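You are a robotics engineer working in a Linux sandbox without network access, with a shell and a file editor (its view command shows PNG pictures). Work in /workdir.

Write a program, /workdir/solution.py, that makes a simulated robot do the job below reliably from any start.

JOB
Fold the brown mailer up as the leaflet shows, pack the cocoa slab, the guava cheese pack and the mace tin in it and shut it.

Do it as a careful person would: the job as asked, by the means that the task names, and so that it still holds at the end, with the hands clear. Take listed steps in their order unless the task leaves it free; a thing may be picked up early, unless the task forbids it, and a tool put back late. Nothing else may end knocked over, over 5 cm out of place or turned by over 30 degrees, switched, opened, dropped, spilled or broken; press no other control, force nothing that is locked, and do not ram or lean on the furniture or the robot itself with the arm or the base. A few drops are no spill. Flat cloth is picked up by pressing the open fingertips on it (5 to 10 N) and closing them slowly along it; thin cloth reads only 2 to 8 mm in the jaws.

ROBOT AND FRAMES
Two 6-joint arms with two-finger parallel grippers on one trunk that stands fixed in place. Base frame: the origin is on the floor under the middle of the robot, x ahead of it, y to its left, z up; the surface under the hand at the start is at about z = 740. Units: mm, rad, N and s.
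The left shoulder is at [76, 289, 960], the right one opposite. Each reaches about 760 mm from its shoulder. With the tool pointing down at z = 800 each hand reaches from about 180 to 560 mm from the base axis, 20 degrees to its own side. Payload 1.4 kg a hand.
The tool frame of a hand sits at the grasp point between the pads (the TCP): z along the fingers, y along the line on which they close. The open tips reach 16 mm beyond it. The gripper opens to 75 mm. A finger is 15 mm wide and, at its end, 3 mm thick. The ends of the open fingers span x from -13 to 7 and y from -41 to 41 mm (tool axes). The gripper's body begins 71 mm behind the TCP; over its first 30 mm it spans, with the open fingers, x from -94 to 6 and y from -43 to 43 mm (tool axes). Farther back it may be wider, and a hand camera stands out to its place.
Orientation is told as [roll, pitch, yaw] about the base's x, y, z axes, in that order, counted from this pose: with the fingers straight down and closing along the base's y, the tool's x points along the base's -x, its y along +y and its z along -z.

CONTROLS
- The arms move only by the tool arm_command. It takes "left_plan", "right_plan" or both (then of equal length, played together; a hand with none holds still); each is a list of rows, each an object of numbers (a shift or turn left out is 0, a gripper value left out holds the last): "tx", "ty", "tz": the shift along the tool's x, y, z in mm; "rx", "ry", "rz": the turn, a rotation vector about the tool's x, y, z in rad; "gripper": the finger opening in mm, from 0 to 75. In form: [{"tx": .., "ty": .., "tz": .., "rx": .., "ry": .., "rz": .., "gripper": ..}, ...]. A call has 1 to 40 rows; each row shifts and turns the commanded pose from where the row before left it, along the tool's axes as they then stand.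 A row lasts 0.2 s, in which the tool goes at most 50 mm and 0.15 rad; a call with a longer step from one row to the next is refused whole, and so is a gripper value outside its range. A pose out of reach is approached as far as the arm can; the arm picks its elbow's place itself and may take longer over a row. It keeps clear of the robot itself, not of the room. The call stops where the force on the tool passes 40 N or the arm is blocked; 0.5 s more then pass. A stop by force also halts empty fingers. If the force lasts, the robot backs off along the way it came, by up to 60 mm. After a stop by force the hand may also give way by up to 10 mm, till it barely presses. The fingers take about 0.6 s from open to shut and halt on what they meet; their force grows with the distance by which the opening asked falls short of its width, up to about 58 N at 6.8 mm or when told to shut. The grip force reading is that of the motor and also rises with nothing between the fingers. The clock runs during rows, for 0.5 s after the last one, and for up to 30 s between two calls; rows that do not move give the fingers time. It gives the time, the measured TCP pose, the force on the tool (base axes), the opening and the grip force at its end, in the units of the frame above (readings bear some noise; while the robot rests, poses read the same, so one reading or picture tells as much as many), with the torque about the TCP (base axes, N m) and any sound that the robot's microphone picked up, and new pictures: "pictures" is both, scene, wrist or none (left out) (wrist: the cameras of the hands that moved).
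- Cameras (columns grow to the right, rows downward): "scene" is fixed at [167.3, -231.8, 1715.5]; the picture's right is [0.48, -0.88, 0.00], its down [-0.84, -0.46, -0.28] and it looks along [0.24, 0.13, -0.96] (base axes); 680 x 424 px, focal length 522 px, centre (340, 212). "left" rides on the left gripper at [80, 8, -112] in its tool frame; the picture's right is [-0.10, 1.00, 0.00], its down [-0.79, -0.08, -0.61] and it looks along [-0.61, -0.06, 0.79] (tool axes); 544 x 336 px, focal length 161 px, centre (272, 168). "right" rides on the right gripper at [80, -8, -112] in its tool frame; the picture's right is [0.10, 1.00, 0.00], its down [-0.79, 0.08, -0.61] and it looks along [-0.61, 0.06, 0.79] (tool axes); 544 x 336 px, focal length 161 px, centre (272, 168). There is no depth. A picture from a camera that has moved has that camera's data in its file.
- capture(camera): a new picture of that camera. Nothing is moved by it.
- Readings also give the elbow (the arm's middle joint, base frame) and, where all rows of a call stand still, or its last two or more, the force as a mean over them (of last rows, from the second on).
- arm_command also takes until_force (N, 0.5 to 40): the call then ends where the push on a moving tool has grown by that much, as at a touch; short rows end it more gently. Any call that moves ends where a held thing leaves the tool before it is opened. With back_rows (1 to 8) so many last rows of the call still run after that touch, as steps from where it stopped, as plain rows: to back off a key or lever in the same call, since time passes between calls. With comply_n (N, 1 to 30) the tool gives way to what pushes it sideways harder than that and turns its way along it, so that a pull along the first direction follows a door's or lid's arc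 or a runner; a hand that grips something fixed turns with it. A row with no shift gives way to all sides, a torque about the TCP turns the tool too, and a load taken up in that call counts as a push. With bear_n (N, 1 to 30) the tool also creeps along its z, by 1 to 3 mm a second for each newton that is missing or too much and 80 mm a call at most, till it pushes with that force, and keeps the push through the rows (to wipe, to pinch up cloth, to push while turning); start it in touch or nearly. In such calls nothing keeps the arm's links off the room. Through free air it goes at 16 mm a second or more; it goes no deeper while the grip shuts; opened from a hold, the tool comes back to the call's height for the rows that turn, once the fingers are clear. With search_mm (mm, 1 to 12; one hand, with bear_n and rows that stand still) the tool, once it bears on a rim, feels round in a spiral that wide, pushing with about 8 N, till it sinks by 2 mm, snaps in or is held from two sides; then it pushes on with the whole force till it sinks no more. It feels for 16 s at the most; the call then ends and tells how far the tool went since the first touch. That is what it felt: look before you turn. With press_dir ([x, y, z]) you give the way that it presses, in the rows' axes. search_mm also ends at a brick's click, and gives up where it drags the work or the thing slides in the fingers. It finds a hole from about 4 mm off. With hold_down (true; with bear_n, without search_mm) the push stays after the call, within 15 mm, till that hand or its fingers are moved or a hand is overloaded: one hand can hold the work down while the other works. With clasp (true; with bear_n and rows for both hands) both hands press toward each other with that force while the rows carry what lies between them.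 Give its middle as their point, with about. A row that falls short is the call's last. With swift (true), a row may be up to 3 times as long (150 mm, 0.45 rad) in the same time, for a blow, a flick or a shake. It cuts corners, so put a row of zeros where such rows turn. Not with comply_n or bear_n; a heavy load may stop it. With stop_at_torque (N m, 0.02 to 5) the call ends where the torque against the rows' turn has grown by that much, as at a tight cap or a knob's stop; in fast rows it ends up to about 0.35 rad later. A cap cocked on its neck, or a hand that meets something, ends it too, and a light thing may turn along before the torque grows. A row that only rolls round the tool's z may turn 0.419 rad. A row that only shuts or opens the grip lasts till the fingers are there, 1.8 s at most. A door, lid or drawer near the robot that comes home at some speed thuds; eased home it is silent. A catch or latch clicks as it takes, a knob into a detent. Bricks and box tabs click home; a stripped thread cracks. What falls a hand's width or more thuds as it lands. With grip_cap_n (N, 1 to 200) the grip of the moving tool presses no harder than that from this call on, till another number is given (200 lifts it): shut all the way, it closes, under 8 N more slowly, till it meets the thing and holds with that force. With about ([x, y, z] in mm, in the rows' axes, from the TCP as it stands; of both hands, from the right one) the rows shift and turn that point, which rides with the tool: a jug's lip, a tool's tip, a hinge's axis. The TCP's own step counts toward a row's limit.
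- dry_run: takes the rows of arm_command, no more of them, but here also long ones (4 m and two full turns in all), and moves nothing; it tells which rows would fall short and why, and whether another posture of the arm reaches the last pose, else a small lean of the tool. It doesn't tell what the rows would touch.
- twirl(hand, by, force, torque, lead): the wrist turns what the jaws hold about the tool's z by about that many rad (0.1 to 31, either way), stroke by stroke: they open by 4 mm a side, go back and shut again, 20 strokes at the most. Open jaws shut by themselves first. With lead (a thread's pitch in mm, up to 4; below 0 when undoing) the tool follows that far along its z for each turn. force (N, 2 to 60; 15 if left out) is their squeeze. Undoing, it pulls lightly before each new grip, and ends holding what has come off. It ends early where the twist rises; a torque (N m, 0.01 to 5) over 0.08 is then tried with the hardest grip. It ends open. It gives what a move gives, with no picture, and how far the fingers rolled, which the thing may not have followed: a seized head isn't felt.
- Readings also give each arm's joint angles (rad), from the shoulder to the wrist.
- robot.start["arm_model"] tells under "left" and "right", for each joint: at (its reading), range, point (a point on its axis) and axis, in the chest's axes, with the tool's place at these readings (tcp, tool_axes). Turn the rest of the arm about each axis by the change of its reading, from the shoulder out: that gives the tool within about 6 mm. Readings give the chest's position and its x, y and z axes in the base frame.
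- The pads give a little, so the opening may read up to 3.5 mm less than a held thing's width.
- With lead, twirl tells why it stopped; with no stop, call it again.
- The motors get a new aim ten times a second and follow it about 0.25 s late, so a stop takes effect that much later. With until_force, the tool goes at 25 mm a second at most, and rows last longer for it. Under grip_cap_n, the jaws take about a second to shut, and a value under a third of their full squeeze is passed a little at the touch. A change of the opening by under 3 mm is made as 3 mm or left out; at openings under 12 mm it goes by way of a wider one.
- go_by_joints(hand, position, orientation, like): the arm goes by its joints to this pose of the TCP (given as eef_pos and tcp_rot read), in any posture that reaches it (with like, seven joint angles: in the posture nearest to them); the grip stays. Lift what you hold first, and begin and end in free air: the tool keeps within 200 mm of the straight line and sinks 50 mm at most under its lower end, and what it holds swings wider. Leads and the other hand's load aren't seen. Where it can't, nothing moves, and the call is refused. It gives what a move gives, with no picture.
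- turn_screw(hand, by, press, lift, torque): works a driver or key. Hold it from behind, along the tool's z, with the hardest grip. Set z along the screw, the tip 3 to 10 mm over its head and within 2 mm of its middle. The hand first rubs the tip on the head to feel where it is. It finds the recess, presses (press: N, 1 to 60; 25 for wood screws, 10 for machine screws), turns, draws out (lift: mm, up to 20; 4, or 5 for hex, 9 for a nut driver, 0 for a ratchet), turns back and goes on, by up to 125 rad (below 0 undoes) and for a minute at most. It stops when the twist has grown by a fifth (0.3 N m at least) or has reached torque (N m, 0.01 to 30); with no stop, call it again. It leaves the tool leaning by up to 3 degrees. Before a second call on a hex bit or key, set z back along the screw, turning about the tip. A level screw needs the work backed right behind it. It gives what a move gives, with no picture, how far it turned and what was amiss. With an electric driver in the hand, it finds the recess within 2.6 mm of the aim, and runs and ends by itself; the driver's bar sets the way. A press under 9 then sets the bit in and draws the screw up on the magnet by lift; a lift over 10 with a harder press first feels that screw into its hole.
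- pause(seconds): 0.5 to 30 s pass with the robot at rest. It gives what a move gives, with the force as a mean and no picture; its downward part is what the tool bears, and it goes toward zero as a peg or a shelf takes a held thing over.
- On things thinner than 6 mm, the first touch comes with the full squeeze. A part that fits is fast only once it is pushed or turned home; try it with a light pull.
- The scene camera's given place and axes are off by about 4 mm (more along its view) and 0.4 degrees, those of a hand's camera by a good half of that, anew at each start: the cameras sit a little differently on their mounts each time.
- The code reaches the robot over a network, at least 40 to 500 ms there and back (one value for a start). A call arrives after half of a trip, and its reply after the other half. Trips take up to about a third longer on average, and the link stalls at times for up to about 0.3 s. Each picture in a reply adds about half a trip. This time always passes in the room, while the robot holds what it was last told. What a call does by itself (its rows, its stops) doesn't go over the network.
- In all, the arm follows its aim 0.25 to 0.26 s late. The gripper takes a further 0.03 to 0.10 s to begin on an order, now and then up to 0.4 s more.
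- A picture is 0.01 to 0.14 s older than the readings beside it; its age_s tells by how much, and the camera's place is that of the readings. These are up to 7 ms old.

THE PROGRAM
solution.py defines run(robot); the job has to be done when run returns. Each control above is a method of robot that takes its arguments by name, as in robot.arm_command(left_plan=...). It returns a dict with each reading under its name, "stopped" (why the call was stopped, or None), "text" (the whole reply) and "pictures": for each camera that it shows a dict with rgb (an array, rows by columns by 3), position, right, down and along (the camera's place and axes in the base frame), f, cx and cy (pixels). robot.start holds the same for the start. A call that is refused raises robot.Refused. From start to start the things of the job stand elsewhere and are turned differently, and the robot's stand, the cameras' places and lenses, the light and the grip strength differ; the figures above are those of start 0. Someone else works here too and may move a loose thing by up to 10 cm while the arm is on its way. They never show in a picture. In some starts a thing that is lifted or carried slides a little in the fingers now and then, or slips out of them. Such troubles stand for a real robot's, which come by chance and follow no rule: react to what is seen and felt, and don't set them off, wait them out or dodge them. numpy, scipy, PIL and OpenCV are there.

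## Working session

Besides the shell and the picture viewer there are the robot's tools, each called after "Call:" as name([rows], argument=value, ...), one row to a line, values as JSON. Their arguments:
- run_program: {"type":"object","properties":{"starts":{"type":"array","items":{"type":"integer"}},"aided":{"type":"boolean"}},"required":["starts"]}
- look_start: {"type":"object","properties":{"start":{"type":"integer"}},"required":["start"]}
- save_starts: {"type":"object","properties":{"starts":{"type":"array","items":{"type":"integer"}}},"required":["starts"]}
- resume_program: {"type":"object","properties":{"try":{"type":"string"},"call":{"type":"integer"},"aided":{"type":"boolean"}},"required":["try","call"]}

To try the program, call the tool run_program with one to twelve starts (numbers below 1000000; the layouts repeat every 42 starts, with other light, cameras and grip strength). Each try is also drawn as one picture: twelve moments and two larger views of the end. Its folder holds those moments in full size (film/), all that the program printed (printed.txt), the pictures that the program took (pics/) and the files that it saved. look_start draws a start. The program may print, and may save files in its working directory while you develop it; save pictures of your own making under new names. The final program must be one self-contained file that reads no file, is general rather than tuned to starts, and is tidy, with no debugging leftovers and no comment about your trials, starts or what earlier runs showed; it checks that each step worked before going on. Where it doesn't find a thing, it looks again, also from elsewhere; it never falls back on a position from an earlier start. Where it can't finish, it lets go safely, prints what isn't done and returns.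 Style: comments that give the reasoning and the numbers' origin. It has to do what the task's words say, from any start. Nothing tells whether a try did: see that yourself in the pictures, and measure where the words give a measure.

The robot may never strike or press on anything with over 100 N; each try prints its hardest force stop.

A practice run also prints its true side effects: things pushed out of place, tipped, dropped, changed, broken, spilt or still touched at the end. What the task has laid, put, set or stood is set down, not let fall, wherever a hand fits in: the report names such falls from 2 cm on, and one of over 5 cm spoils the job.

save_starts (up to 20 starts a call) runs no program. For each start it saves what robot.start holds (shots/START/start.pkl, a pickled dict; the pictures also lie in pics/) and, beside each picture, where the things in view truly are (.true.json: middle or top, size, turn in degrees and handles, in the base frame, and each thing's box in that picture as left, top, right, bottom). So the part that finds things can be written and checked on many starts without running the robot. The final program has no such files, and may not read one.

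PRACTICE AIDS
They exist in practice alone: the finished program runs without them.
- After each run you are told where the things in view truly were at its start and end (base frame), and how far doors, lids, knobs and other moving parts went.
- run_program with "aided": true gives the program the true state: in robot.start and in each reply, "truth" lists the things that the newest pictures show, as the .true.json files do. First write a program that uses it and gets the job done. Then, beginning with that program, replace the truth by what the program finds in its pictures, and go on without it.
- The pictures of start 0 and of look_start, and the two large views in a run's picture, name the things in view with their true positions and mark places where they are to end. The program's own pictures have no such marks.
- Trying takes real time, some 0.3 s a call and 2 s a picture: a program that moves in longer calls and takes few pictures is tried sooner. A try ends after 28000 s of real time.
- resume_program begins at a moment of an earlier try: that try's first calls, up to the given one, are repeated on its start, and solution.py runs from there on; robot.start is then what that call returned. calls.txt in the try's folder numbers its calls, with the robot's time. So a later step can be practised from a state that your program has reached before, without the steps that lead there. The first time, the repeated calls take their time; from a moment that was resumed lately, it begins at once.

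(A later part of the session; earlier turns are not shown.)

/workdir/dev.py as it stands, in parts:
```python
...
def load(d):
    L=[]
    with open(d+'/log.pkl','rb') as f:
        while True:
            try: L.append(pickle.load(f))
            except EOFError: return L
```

Call:
run_program(starts=[34,11,33,20], aided=true)

```text
start 34: the program ran to its end; ended at 402 s after 225 calls; force stops 7, the hardest at 117 N; side effects: spice mailer flap is still touched; picture: runs/074_start34/film.png
truly, at the start (base frame, mm): brown mailer middle [341.0, 49.0, 741.0], turned -81.0 degrees; cocoa slab middle [543.0, 255.0, 748.0], turned -61.0 degrees; brown mailer inside top [345.0, 50.0, 743.0], turned -81.0 degrees; guava cheese pack middle [552.0, 411.0, 748.0], turned -31.0 degrees; mace tin middle [595.0, -233.0, 748.0], turned -163.0 degrees; brown mailer right wall top middle [365.0, -101.0, 741.0], turned to -0.0 degrees (shut 90.0, open 0.0); brown mailer right outer wall middle [359.0, -65.0, 741.0], turned to -0.0 degrees (shut 90.0, open 0.0); brown mailer right front ear middle [276.0, -65.0, 741.0], turned to -0.0 degrees (shut 90.0, open 0.0); brown mailer right inner wall middle [370.0, -135.0, 741.0], turned to -0.0 degrees (shut 90.0, open 0.0); brown mailer right back ear middle [439.0, -39.0, 741.0], turned to 0.0 degrees (shut 90.0, open 0.0); brown mailer front wall middle [259.0, 36.0, 741.0], turned to 0.0 degrees (shut 90.0, open 0.0); brown mailer left inner wall middle [313.0, 234.0, 741.0], turned to -0.0 degrees (shut 90.0, open 0.0); brown mailer left wall top middle [318.0, 199.0, 741.0], turned to -0.0 degrees (shut 90.0, open 0.0); brown mailer left outer wall middle [324.0, 164.0, 741.0], turned to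 -0.0 degrees (shut 90.0, open 0.0); brown mailer back wall middle [425.0, 62.0, 741.0], turned to -0.0 degrees (shut 90.0, open 0.0); brown mailer left front ear middle [244.0, 138.0, 741.0], turned to -0.0 degrees (shut 90.0, open 0.0)
truly, at the end (base frame, mm): brown mailer middle [432.0, 53.0, 747.0], turned -67.0 degrees; cocoa slab middle [367.0, 356.0, 748.0], turned 11.0 degrees; brown mailer inside top [436.0, 55.0, 749.0], turned -67.0 degrees; guava cheese pack middle [552.0, 411.0, 748.0], turned -31.0 degrees; brown mailer left lid wing middle [545.0, 207.0, 766.0], turned to 0.0 degrees (shut 90.0, open 0.0); brown mailer tuck flap middle [655.0, 150.0, 776.0], turned to 0.1 degrees (shut 90.0, open 0.0); brown mailer lid middle [584.0, 119.0, 766.0], turned to 0.4 degrees (shut 90.0, open 0.0); brown mailer right inner wall middle [506.0, -118.0, 750.0], turned to 1.3 degrees (shut 90.0, open 0.0); brown mailer left back ear middle [467.0, 180.0, 756.0], turned to 0.2 degrees (shut 90.0, open 0.0); brown mailer right wall top middle [493.0, -86.0, 748.0], turned to 1.2 degrees (shut 90.0, open 0.0); brown mailer back wall middle [509.0, 87.0, 756.0], turned to 0.9 degrees (shut 90.0, open 0.0); brown mailer right outer wall middle [478.0, -53.0, 747.0], turned to 0.7 degrees (shut 90.0, open 0.0); brown mailer right back ear middle [548.0, -8.0, 756.0], turned to 0.6 degrees (shut 90.0, open 0.0); brown mailer right lid wing middle [622.0, 31.0, 766.0], turned to 0.6 degrees (shut 90.0, open 0.0); brown mailer right front ear middle [413.0, -64.0, 772.0], turned to -28.0 degrees (shut 90.0, open 0.0); brown mailer left outer wall middle [386.0, 160.0, 747.0], turned to 0.1 degrees (shut 90.0, open 0.0)
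truly, parts that move: brown mailer right wall top turns from 90 (shut) to 0 (open) degrees: -0 at the start, -0.1 to 2.8 on the way, 1.2 at the end; brown mailer right outer wall turns from 90 (shut) to 0 (open) degrees: -0 at the start, -0 to 6 on the way, 0.7 at the end; brown mailer right front ear turns from 90 (shut) to 0 (open) degrees: -0 at the start, -51.8 to 0.2 on the way, -28 at the end; brown mailer right inner wall turns from 90 (shut) to 0 (open) degrees: -0 at the start, -0.1 to 2.4 on the way, 1.3 at the end; brown mailer right back ear turns from 90 (shut) to 0 (open) degrees: 0 at the start, 0 to 0.6 on the way, 0.6 at the end; brown mailer front wall turns from 90 (shut) to 0 (open) degrees: 0 at the start, 0 to 153 on the way, 91.2 at the end; brown mailer left inner wall turns from 90 (shut) to 0 (open) degrees: -0 at the start, -0.1 to -0 on the way, -0.1 at the end; brown mailer left wall top turns from 90 (shut) to 0 (open) degrees: -0 at the start, -0.1 to -0 on the way, -0.1 at the end
   135 prise_front CLIP stopp the force on the tool passed its limit at 47 N (the readings are from 
   139 approach/look/travel CLIP right row 6 (row 6: the arm can't take that pose from this posture; short by
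   154 prise_front CLIP stopp the force on the tool passed its limit at 52 N (the readings are from 
   158 approach/look/travel CLIP stopp the force on the tool passed its limit at 52 N (the readings are from 
   162 approach/look/travel CLIP right row 7 (row 7: the arm can't take that pose from this posture; short by
   166 approach/look/travel CLIP stopp the force on the tool passed its limit at 117 N (the readings are from
   180 prise_front CLIP stopp the force on the tool passed its limit at 44 N (the readings are from 
   184 look/travel/settle CLIP left  row 1 (row 1: the arm would meet the other arm; short by 9.0 mm and 0.
0@0[] 1@46[0,1,1] 2@66[2] 3@114[9] 4@202[1] FAIL Failed the mailer is not to be seen n=225 401s real 437s

start 11: the program ran to its end; ended at 370 s after 198 calls; force stops 0; side effects: spice mailer flap is still touched; picture: runs/074_start11/film.png
truly, at the start (base frame, mm): brown mailer middle [462.0, -156.0, 741.0], turned -94.0 degrees; cocoa slab middle [439.0, 193.0, 748.0], turned -112.0 degrees; brown mailer inside top [466.0, -156.0, 743.0], turned -94.0 degrees; guava cheese pack middle [623.0, 126.0, 748.0], turned 129.0 degrees; mace tin middle [569.0, -406.0, 748.0], turned 169.0 degrees; brown mailer right front ear middle [372.0, -252.0, 741.0], turned to -0.0 degrees (shut 90.0, open 0.0); brown mailer front wall middle [379.0, -150.0, 741.0], turned to 0.0 degrees (shut 90.0, open 0.0); brown mailer right outer wall middle [454.0, -272.0, 741.0], turned to -0.0 degrees (shut 90.0, open 0.0); brown mailer right wall top middle [451.0, -308.0, 741.0], turned to -0.0 degrees (shut 90.0, open 0.0); brown mailer left front ear middle [388.0, -48.0, 741.0], turned to -0.0 degrees (shut 90.0, open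 0.0); brown mailer right inner wall middle [448.0, -342.0, 741.0], turned to -0.0 degrees (shut 90.0, open 0.0); brown mailer right back ear middle [537.0, -265.0, 741.0], turned to 0.0 degrees (shut 90.0, open 0.0); brown mailer back wall middle [546.0, -162.0, 741.0], turned to -0.0 degrees (shut 90.0, open 0.0); brown mailer left outer wall middle [471.0, -40.0, 741.0], turned to -0.0 degrees (shut 90.0, open 0.0); brown mailer left inner wall middle [476.0, 30.0, 741.0], turned to -0.0 degrees (shut 90.0, open 0.0); brown mailer left wall top middle [474.0, -5.0, 741.0], turned to -0.0 degrees (shut 90.0, open 0.0)
truly, at the end (base frame, mm): brown mailer middle [399.0, 17.0, 747.0], turned -75.0 degrees; cocoa slab middle [358.0, 360.0, 748.0], turned -169.0 degrees; brown mailer inside top [402.0, 18.0, 749.0], turned -75.0 degrees; guava cheese pack middle [461.0, 401.0, 748.0], turned -166.0 degrees; mace tin middle [569.0, -406.0, 748.0], turned 169.0 degrees; brown mailer tuck flap middle [634.0, 80.0, 777.0], turned to 0.0 degrees (shut 90.0, open 0.0); brown mailer left lid wing middle [533.0, 152.0, 767.0], turned to 0.0 degrees (shut 90.0, open 0.0); brown mailer lid middle [558.0, 60.0, 767.0], turned to 0.4 degrees (shut 90.0, open 0.0); brown mailer left back ear middle [451.0, 137.0, 756.0], turned to 0.0 degrees (shut 90.0, open 0.0); brown mailer back wall middle [479.0, 39.0, 757.0], turned to 0.8 degrees (shut 90.0, open 0.0); brown mailer right inner wall middle [447.0, -163.0, 750.0], turned to 1.3 degrees (shut 90.0, open 0.0); brown mailer right lid wing middle [583.0, -33.0, 767.0], turned to 0.9 degrees (shut 90.0, open 0.0); brown mailer right front ear middle [361.0, -95.0, 772.0], turned to -34.8 degrees (shut 90.0, open 0.0); brown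 mailer right wall top middle [438.0, -130.0, 748.0], turned to 1.2 degrees (shut 90.0, open 0.0); brown mailer right outer wall middle [429.0, -95.0, 747.0], turned to 0.7 degrees (shut 90.0, open 0.0); brown mailer right back ear middle [504.0, -61.0, 757.0], turned to 1.1 degrees (shut 90.0, open 0.0)
truly, parts that move: brown mailer right front ear turns from 90 (shut) to 0 (open) degrees: -0 at the start, -62.2 to -0 on the way, -34.8 at the end; brown mailer front wall turns from 90 (shut) to 0 (open) degrees: 0 at the start, 0 to 156.1 on the way, 93.2 at the end; brown mailer right outer wall turns from 90 (shut) to 0 (open) degrees: -0 at the start, -0 to 6.1 on the way, 0.7 at the end; brown mailer right wall top turns from 90 (shut) to 0 (open) degrees: -0 at the start, -0 to 1.2 on the way, 1.2 at the end; brown mailer left front ear turns from 90 (shut) to 0 (open) degrees: -0 at the start, -62.2 to -0 on the way, -34.8 at the end; brown mailer right inner wall turns from 90 (shut) to 0 (open) degrees: -0 at the start, -0 to 1.3 on the way, 1.3 at the end; brown mailer right back ear turns from 90 (shut) to 0 (open) degrees: 0 at the start, 0 to 1.1 on the way, 1.1 at the end; brown mailer back wall turns from 90 (shut) to 0 (open) degrees: -0 at the start, -0 to 0.8 on the way, 0.8 at the end
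0@0[] 1@48[0,1,1] 2@68[3] 3@125[4] 4@175[1] FAIL Failed the mailer is not to be seen n=198 369s real 410s

start 33: the program ran to its end; ended at 396 s after 216 calls; force stops 0; side effects: spice mailer flap is still touched; picture: runs/074_start33/film.png
truly, at the start (base frame, mm): brown mailer middle [387.0, -231.0, 741.0], turned -67.0 degrees; cocoa slab middle [335.0, 109.0, 748.0], turned 109.0 degrees; brown mailer inside top [391.0, -229.0, 743.0], turned -67.0 degrees; guava cheese pack middle [443.0, 239.0, 748.0], turned -145.0 degrees; mace tin middle [232.0, -441.0, 748.0], turned 176.0 degrees; brown mailer left inner wall middle [316.0, -58.0, 741.0], turned to -0.0 degrees (shut 90.0, open 0.0); brown mailer left wall top middle [329.0, -91.0, 741.0], turned to -0.0 degrees (shut 90.0, open 0.0); brown mailer left outer wall middle [343.0, -124.0, 741.0], turned to -0.0 degrees (shut 90.0, open 0.0); brown mailer right front ear middle [351.0, -357.0, 741.0], turned to -0.0 degrees (shut 90.0, open 0.0); brown mailer front wall middle [310.0, -263.0, 741.0], turned to 0.0 degrees (shut 90.0, open 0.0); brown mailer left front ear middle [272.0, -168.0, 741.0], turned to -0.0 degrees (shut 90.0, open 0.0); brown mailer left back ear middle [424.0, -104.0, 741.0], turned to 0.0 degrees (shut 90.0, open 0.0); brown mailer right outer wall middle [432.0, -338.0, 741.0], turned to -0.0 degrees (shut 90.0, open 0.0); brown mailer right wall top middle [446.0, -371.0, 741.0], turned to -0.0 degrees (shut 90.0, open 0.0); brown mailer right inner wall middle [459.0, -403.0, 741.0], turned to -0.0 degrees (shut 90.0, open 0.0); brown mailer left lid wing middle [504.0, -79.0, 741.0], turned to 0.0 degrees (shut 90.0, open 0.0)
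truly, at the end (base frame, mm): brown mailer middle [355.0, -21.0, 747.0], turned -104.0 degrees; brown mailer inside top [358.0, -21.0, 748.0], turned -104.0 degrees; guava cheese pack middle [358.0, 354.0, 748.0], turned -169.0 degrees; mace tin middle [355.0, -461.0, 748.0], turned 152.0 degrees; brown mailer right lid wing middle [492.0, -153.0, 765.0], turned to 0.0 degrees (shut 90.0, open 0.0); brown mailer tuck flap middle [591.0, -79.0, 775.0], turned to 0.0 degrees (shut 90.0, open 0.0); brown mailer lid middle [515.0, -60.0, 765.0], turned to 0.5 degrees (shut 90.0, open 0.0); brown mailer right back ear middle [410.0, -140.0, 755.0], turned to 0.0 degrees (shut 90.0, open 0.0); brown mailer back wall middle [436.0, -41.0, 755.0], turned to 1.0 degrees (shut 90.0, open 0.0); brown mailer left lid wing middle [538.0, 33.0, 765.0], turned to 0.7 degrees (shut 90.0, open 0.0); leaflet middle [742.0, -61.0, 873.0], turned -81.0 degrees; brown mailer left front ear middle [316.0, 92.0, 772.0], turned to -30.3 degrees (shut 90.0, open 0.0); brown mailer left back ear middle [459.0, 59.0, 756.0], turned to 1.0 degrees (shut 90.0, open 0.0); brown mailer right outer wall middle [327.0, -133.0, 747.0], turned to 0.0 degrees (shut 90.0, open 0.0); brown mailer right wall top middle [318.0, -168.0, 747.0], turned to 0.0 degrees (shut 90.0, open 0.0); brown mailer left outer wall middle [382.0, 92.0, 747.0], turned to 0.6 degrees (shut 90.0, open 0.0)
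truly, parts that move: brown mailer left inner wall turns from 90 (shut) to 0 (open) degrees: -0 at the start, -0 to 2.5 on the way, 1.3 at the end; brown mailer left wall top turns from 90 (shut) to 0 (open) degrees: -0 at the start, -0 to 2.9 on the way, 1.2 at the end; brown mailer left outer wall turns from 90 (shut) to 0 (open) degrees: -0 at the start, -0 to 6.2 on the way, 0.6 at the end; brown mailer right front ear turns from 90 (shut) to 0 (open) degrees: -0 at the start, -55.1 to -0 on the way, -30.3 at the end; brown mailer front wall turns from 90 (shut) to 0 (open) degrees: 0 at the start, 0 to 153.9 on the way, 91.9 at the end; brown mailer left front ear turns from 90 (shut) to 0 (open) degrees: -0 at the start, -55.1 to -0 on the way, -30.3 at the end; brown mailer left back ear turns from 90 (shut) to 0 (open) degrees: 0 at the start, 0 to 1 on the way, 1 at the end; brown mailer right outer wall turns from 90 (shut) to 0 (open) degrees: -0 at the start, -0 to 0.1 on the way, 0 at the end
   47 set_aside/sight/travel CLIP right row 7 (row 7: the arm would meet the robot's body; short by 10.0 mm an
   48 sight/travel/settle CLIP right row 1 (row 1: the arm would meet the robot's body; short by 18.0 mm an
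0@0[] 1@46[1,1,1] 2@78[3] 3@135[3] 4@175[1] FAIL Failed the hand does not get to the mailer n=216 395s real 462s

start 20: the program ran to its end; ended at 95 s after 62 calls; force stops 0; side effects: none; picture: runs/074_start20/film.png
truly, at the start (base frame, mm): brown mailer middle [477.0, 107.0, 741.0], turned -155.0 degrees; cocoa slab middle [286.0, 192.0, 748.0], turned 167.0 degrees; brown mailer inside top [478.0, 104.0, 743.0], turned -155.0 degrees; guava cheese pack middle [425.0, 357.0, 748.0], turned 173.0 degrees; mace tin middle [413.0, -233.0, 748.0], turned 177.0 degrees; brown mailer right inner wall middle [308.0, 27.0, 741.0], turned to -0.0 degrees (shut 90.0, open 0.0); brown mailer right wall top middle [339.0, 42.0, 741.0], turned to -0.0 degrees (shut 90.0, open 0.0); brown mailer right outer wall middle [372.0, 58.0, 741.0], turned to -0.0 degrees (shut 90.0, open 0.0); brown mailer right back ear middle [419.0, -11.0, 741.0], turned to 0.0 degrees (shut 90.0, open 0.0); brown mailer right front ear middle [349.0, 138.0, 741.0], turned to -0.0 degrees (shut 90.0, open 0.0); brown mailer front wall middle [441.0, 183.0, 741.0], turned to 0.0 degrees (shut 90.0, open 0.0); brown mailer right lid wing middle [461.0, -84.0, 741.0], turned to 0.0 degrees (shut 90.0, open 0.0); brown mailer left front ear middle [534.0, 226.0, 741.0], turned to -0.0 degrees (shut 90.0, open 0.0); brown mailer back wall middle [513.0, 31.0, 741.0], turned to -0.0 degrees (shut 90.0, open 0.0); brown mailer lid middle [548.0, -43.0, 741.0], turned to -0.0 degrees (shut 90.0, open 0.0); brown mailer left outer wall middle [581.0, 157.0, 741.0], turned to -0.0 degrees (shut 90.0, open 0.0)
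truly, at the end (base frame, mm): brown mailer middle [477.0, 107.0, 741.0], turned -155.0 degrees; cocoa slab middle [286.0, 192.0, 748.0], turned 167.0 degrees; brown mailer inside top [478.0, 104.0, 743.0], turned -155.0 degrees; guava cheese pack middle [425.0, 357.0, 748.0], turned 173.0 degrees; mace tin middle [369.0, -357.0, 748.0], turned 169.0 degrees; brown mailer right front ear middle [349.0, 138.0, 741.0], turned to -0.0 degrees (shut 90.0, open 0.0); brown mailer right wall top middle [339.0, 42.0, 741.0], turned to -0.0 degrees (shut 90.0, open 0.0); brown mailer right inner wall middle [308.0, 27.0, 741.0], turned to -0.0 degrees (shut 90.0, open 0.0); brown mailer front wall middle [441.0, 183.0, 741.0], turned to 0.0 degrees (shut 90.0, open 0.0); brown mailer right outer wall middle [372.0, 58.0, 741.0], turned to -0.0 degrees (shut 90.0, open 0.0); brown mailer right lid wing middle [461.0, -84.0, 741.0], turned to 0.0 degrees (shut 90.0, open 0.0); brown mailer right back ear middle [419.0, -11.0, 741.0], turned to 0.0 degrees (shut 90.0, open 0.0); brown mailer left front ear middle [534.0, 226.0, 741.0], turned to -0.0 degrees (shut 90.0, open 0.0); brown mailer tuck flap middle [582.0, -114.0, 741.0], turned to -0.0 degrees (shut 90.0, open 0.0); brown mailer back wall middle [513.0, 31.0, 741.0], turned to -0.0 degrees (shut 90.0, open 0.0); brown mailer left outer wall middle [581.0, 157.0, 741.0], turned to -0.0 degrees (shut 90.0, open 0.0)
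truly, parts that move: brown mailer right inner wall turns from 90 (shut) to 0 (open) degrees: -0 at the start, -0 to -0 on the way, -0 at the end; brown mailer right wall top turns from 90 (shut) to 0 (open) degrees: -0 at the start, -0 to -0 on the way, -0 at the end; brown mailer right outer wall turns from 90 (shut) to 0 (open) degrees: -0 at the start, -0 to -0 on the way, -0 at the end; brown mailer right back ear turns from 90 (shut) to 0 (open) degrees: 0 at the start, 0 to 0 on the way, 0 at the end; brown mailer right front ear turns from 90 (shut) to 0 (open) degrees: -0 at the start, -0 to -0 on the way, -0 at the end; brown mailer front wall turns from 90 (shut) to 0 (open) degrees: 0 at the start, 0 to 0 on the way, 0 at the end; brown mailer right lid wing turns from 90 (shut) to 0 (open) degrees: 0 at the start, 0 to 0 on the way, 0 at the end; brown mailer left front ear turns from 90 (shut) to 0 (open) degrees: -0 at the start, -0 to -0 on the way, -0 at the end
   57 set_aside/sight/travel CLIP left  row 5 (row 5: the arm would meet the robot's body; short by 16.0 mm an
   58 sight/travel/settle CLIP left  row 1 (row 1: the arm would meet the robot's body; short by 19.0 mm an
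0@0[] 1@46[0, 1, 1] FAIL Failed there is no room for the cocoa slab n=62 95s real 82s
```

```bash
cd /workdir && sed -n '/STEP the front/,$p' runs/074_start34/dev.txt | grep -v '^Trace\|^  File\|^    ' | sed 's/CLIP stopp the force on the tool passed its limit at/F/; s/(the readings are from.*STOP.*motors[^ ]*//' | cut -c1-210 | head -100
```

```text
@114 195s STEP the front wall
@114 195s try 1: the front wall would not stand
  117 see r prise_front/approach/look ok 1 0.94/90 [-14   0   0] 
  119 see r prise_front/look ok 1 0.95/85 [-14   0   0] 
  121 206s prise_front at=(381,24,742,-70,0) r[ 34 -53   1]g65.0
  122 209s prise_front at=(377,23,742,-70,0) r[ 34 -44  -2]g23.8
  123 212s prise_front at=(389,26,742,-70,0) r[ 36 -49  40]g74.6
  125 see r prise_front/measure_front/look ok 1 0.94/94 [-14  -2   0] F:1/0
@125 216s try 2: the front wall would not stand
  128 see r prise_front/approach/look ok 1 0.93/91 [-13   0   0] 
  130 see r prise_front/look ok 1 0.93/85 [-14   0   0] 
  132 226s prise_front at=(387,26,742,-70,0) r[ 34 -53   1]g64.0
  133 228s prise_front F=13 r[ 36 -55   1]g62.2
  134 229s prise_front F=25 r[ 36 -55   1]g62.1
  135 230s prise_front F=9 at=(395,32,742,-70,0) F 47 N (the readings are from  STOP stopped in row 2 (right hand): the force on the tool passed its limit at 47 N (t r[ 37 -53   5]g57.1
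  136 233s let_go at=(405,40,742,-68,0) r[-15  52  13]g74.9
@137 235s try 3: the front wall would not stand
  139 238s approach/look/travel  CLIP right row 6 (row 6: the arm can't take that pose from this posture; short by F 50 N (the readings are from  STOP stopped in row 6 (right hand): the force on the tool passed
@141 242s try 4: the front wall would not stand
  145 see r prise_front/approach/look ok 1 0.89/76 [-13  -1   0] F:1/8
  147 see r prise_front/approach/look ok 1 0.91/81 [-12  -4  -1] 
  149 see r prise_front/look ok 1 0.93/79 [-12  -2  -1] 
  151 252s prise_front at=(401,38,742,-68,0) r[ 35 -55   1]g61.1
  152 253s prise_front F=21 r[ 36 -59   1]g61.1
  153 254s prise_front F=34 r[ 36 -57   1]g61.0
  154 255s prise_front F=13 at=(411,44,742,-69,0) F 52 N (the readings are from  STOP stopped in row 2 (right hand): the force on the tool passed its limit at 52 N (t r[ 34 -50   8]g53.9
  155 257s let_go F=10 at=(415,51,742,-64,0) r[-11  38  63]g75.0
@156 260s try 5: the front wall would not stand
  158 263s approach/look/travel  F 52 N (the readings are from  STOP stopped in row 7 (right hand): the force on the tool passed its limit at 52 N (t r[ 2 37 -1]g75.0
@160 267s try 6: the front wall would not stand
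  162 270s approach/look/travel  CLIP right row 7 (row 7: the arm can't take that pose from this posture; short by F 47 N (the readings are from  STOP stopped in row 7 (right hand): the force on the tool passed
@164 275s try 7: the front wall would not stand
  166 278s approach/look/travel  F 117 N (the readings are from STOP stopped in row 3 (right hand): the force on the tool passed its limit at 117 N ( r[-9 41  6]g75.0
@168 282s try 8: the front wall would not stand
  171 see r prise_front/approach/look ok 1 0.97/92 [-15  -2  -1] 
  173 see r prise_front/approach/look ok 1 0.98/82 [-12  -2  -1] 
  175 see r prise_front/look ok 1 0.95/76 [-12  -2  -1] 
  177 291s prise_front at=(412,50,742,-65,0) r[ 31 -53   0]g62.2
  178 292s prise_front F=23 r[ 33 -56   0]g61.8
  179 293s prise_front F=36 r[ 34 -55   0]g61.1
  180 294s prise_front F=11 at=(419,52,742,-65,0) F 44 N (the readings are from  STOP stopped in row 2 (right hand): the force on the tool passed its limit at 44 N (t r[ 35 -56   5]g54.7
  181 297s let_go at=(428,58,742,-64,0) r[ 17 -23  77]g74.6
@182 299s try 9: the front wall would not stand
  184 304s look/travel/settle  CLIP left  row 1 (row 1: the arm would meet the other arm; short by 9.0 mm and 0. l[35 30 70]g0.0
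  185 see l pin/approach/look ok 1 0.94/102 [-12  -3  -1] 
  188 see l pin/approach/look ok 1 0.94/99 [-11  -2  -1] 
  192 see r push_front/approach/look ok 1 0.95/78 [-12  -2  -1] 
  194 320s push_front/sweep F=145 fe+=-21 fe-=-21 r[25 -4 33]g74.7
  195 345s push_front/wait F=153 fe+=-52 fe-=-52
  196 348s push_front/sweep F=92 fe+=-28 fe-=-28 r[ 25 -61  52]g74.6
  202 see r push_front/measure_front/look ok 1 0.93/89 [-13  -2  -1] F:88/91
@202 360s STEP the back wall
@202 360s try 1: the back wall would not stand
  205 see r pinch/approach/look ok 1 0.92/103 [-13   0  -1] 
  208 372s lift_back/pinch F=90 r[ 46 -52  43]g2.9
  210 see l lift_back/approach/look ok 1 0.95/74 [-11   2   0] 
  211 376s lift_back o+=6 t+=3 i+=2 at=(428,56,771,-64,13) r[ 58 -54  61]g2.9
  213 380s lift_back F=97 o+=1 t+=1 at=(432,56,748,-65,7) r[ 48 -50  43]g2.9 l[ 38 220  16]g0.0
  214 383s lift_back/unpinch F=91 r[ 90 -55  97]g39.8
  215 385s approach/look/travel at=(433,54,747,-66,6) r[ 25 -17  86]g0.0
  216 see r pin/approach/look BAD 2 0.26/30 [-21  21  -1] F:85/91
  218 see r pin/approach/look BAD 2 0.52/71 [-10  -3  -1] F:83/91
  220 see r pin/approach/look BAD 2 0.58/81 [-12   0   0] 
  222 see r pin/approach/look BAD 2 0.48/62 [-1  6  3] F:85/91 fe-:-23/-28
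lambda>
main.Failed: the mailer is not to be seen

FINAL {'F': 91, 'B': 1, 'lid': 0, 'flap': 0, 'fe+': -28, 'be+': 1, 'o+': 1, 't+': 1, 'i+': 1, 'w+': 1, 'fe-': -28, 'be-': 0, 'o-': 0, 't-': 0, 'i-': 0, 'w-': 0, 'at': (432, 53, 747, -67, 6), 'cocoa': (367, 356,
```

```bash
cd /workdir && python - <<'E'
from dev import *
np.set_printoptions(precision=2)
L={r['n']:r for r in load('runs/074_start34')}
for n in(131,132,133,134,135,136,137,138,139,140,153,154,155,179,180,181):
    r=L[n]
    if 'right_eef_pos' in r: print(n,r['call'],r['time_s'],r['right_eef_pos'],r['right_tcp_rot'],r['right_force'],r['right_finger_gap'],r['right_gripper_force'])
print(L[135]['text'][:900]); print(L[136]['text'][:300]); print([k for k in L[135]])
E
sed -n '134,140p' runs/074_start34/calls.txt | cut -c1-200
```

```text
131 arm_command 224.9 [311.4, -18.2, 756.4] [-0.061, -0.07, 1.955] [-0.1, -0.8, 12.4] 74.9 0.2
132 arm_command 226.3 [312.3, -17.8, 756.3] [-0.063, -0.064, 1.955] [-0.4, 1.4, 13.3] 64.0 8.5
133 arm_command 227.9 [318.6, -18.2, 761.1] [0.161, -0.052, 1.948] [-1.5, 0.8, 13.0] 62.2 8.5
134 arm_command 228.9 [324.2, -17.7, 764.2] [0.37, -0.054, 1.943] [-4.9, -4.2, 14.3] 62.1 7.3
135 arm_command 230.1 [328.2, -17.3, 769.8] [0.494, -0.044, 1.925] [-5.7, -4.9, 1.6] 57.1 0.1
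136 arm_command 232.6 [432.0, 71.9, 770.6] [0.047, -0.234, 2.002] [2.9, 2.6, 1.4] 74.9 0.1
137 arm_command 234.8 [431.7, 71.5, 769.7] [0.049, -0.234, 2.0] [0.3, 0.5, 2.2] 74.9 0.1
138 arm_command 236.0 [431.7, 71.5, 769.7] [0.049, -0.234, 2.0] [0.9, 0.3, 2.4] 74.9 0.1
139 arm_command 237.7 [419.9, 69.6, 762.7] [0.03, -0.131, 2.014] [-3.9, -3.5, 1.1] 75.0 0.0
140 arm_command 239.9 [420.0, 60.3, 822.8] [0.04, -0.166, 2.005] [-6.8, -6.1, 0.3] 75.0 0.0
153 arm_command 253.9 [341.5, -8.9, 764.3] [0.372, -0.056, 1.979] [-5.4, -2.7, 13.6] 61.0 11.1
154 arm_command 255.0 [348.3, -3.9, 771.8] [0.412, -0.054, 1.958] [2.4, 2.9, 0.9] 53.9 0.1
155 arm_command 257.3 [435.7, 75.0, 821.6] [-0.009, -0.227, 2.026] [-1.3, -0.9, 0.7] 75.0 0.0
179 arm_command 293.3 [356.0, 1.3, 763.8] [0.366, -0.059, 2.028] [-5.4, -3.7, 14.2] 61.1 8.3
180 arm_command 294.3 [355.6, -0.1, 768.6] [0.384, -0.049, 2.01] [-7.0, -6.0, 4.1] 54.7 0.2
181 arm_command 296.9 [402.5, 38.6, 833.5] [0.127, -0.153, 2.037] [4.6, 5.8, 0.4] 74.6 0.0
time_s: 230.1
left_eef_pos: [290.5, 248.6, 895.8]
left_tcp_rot: [-0.244, -0.281, -0.366]
left_force: [0.4, 0.4, 0.8]
left_torque: [0.0, 0.01, 0.02]
left_finger_gap: 0.0
left_gripper_force: 37.8
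left_joint angles: [0.054, -0.106, 0.0, 2.269, 0.787, 1.251, -0.316]
left_elbow: [51.9, 299.9, 1222.0]
right_eef_pos: [328.2, -17.3, 769.8]
right_tcp_rot: [0.494, -0.044, 1.925]
right_force: [-5.7, -4.9, 1.6]
right_torque: [0.04, -0.09, -0.01]
right_finger_gap: 57.1
right_gripper_force: 0.1
right_joint angles: [0.81, 1.197, 0.0, 0.899, 1.48, 1.325, -1.182]
right_elbow: [243.0, -107.1, 1056.1]
right joints allow a turn about the tool's z of: [0.349, -0.698]
chest position: [0.1, -0.0, 959.9]
chest axes: [[1.0, 0.0, 0.0], [0.0, 1.0, 0.0], [0.0, 0.0, 1.0]]
stops so far: 1, the hardest at 47 N
stopped in row 2 (right hand): the force on the tool passed its limit at 47 N (the readings are from after th
time_s: 232.6
left_eef_pos: [290.5, 248.6, 895.8]
left_tcp_rot: [-0.244, -0.281, -0.366]
left_force: [0.2, -0.4, 0.2]
left_torque: [0.02, 0.01, -0.01]
left_finger_gap: 0.0
left_gripper_force: 38.8
left_joint angles: [0.054, -0.106, 0.0, 2.269, 0.787, 1.251, -0.316]
left_elbow: [51.9, 299.9, 1222.0]

['stopped', 'text', 'time_s', 'left_eef_pos', 'left_tcp_rot', 'left_force', 'left_torque', 'left_finger_gap', 'left_gripper_force', 'left_joint angles', 'left_elbow', 'right_eef_pos', 'right_tcp_rot', 'right_force', 'right_torque', 'right_finger_gap', 'right_gripper_force', 'right_joint angles', 'right_elbow', "right joints allow a turn about the tool's z of", 'chest position', 'chest axes', 'stops so far', 'stopped in row 2 (right hand)', 'truth', 'pictures', 'call', 'n']
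134 228.9 s arm_command
135 230.1 s arm_command
136 232.6 s arm_command
137 234.8 s arm_command
138 236.0 s arm_command
139 237.7 s arm_command
140 239.9 s arm_command
```

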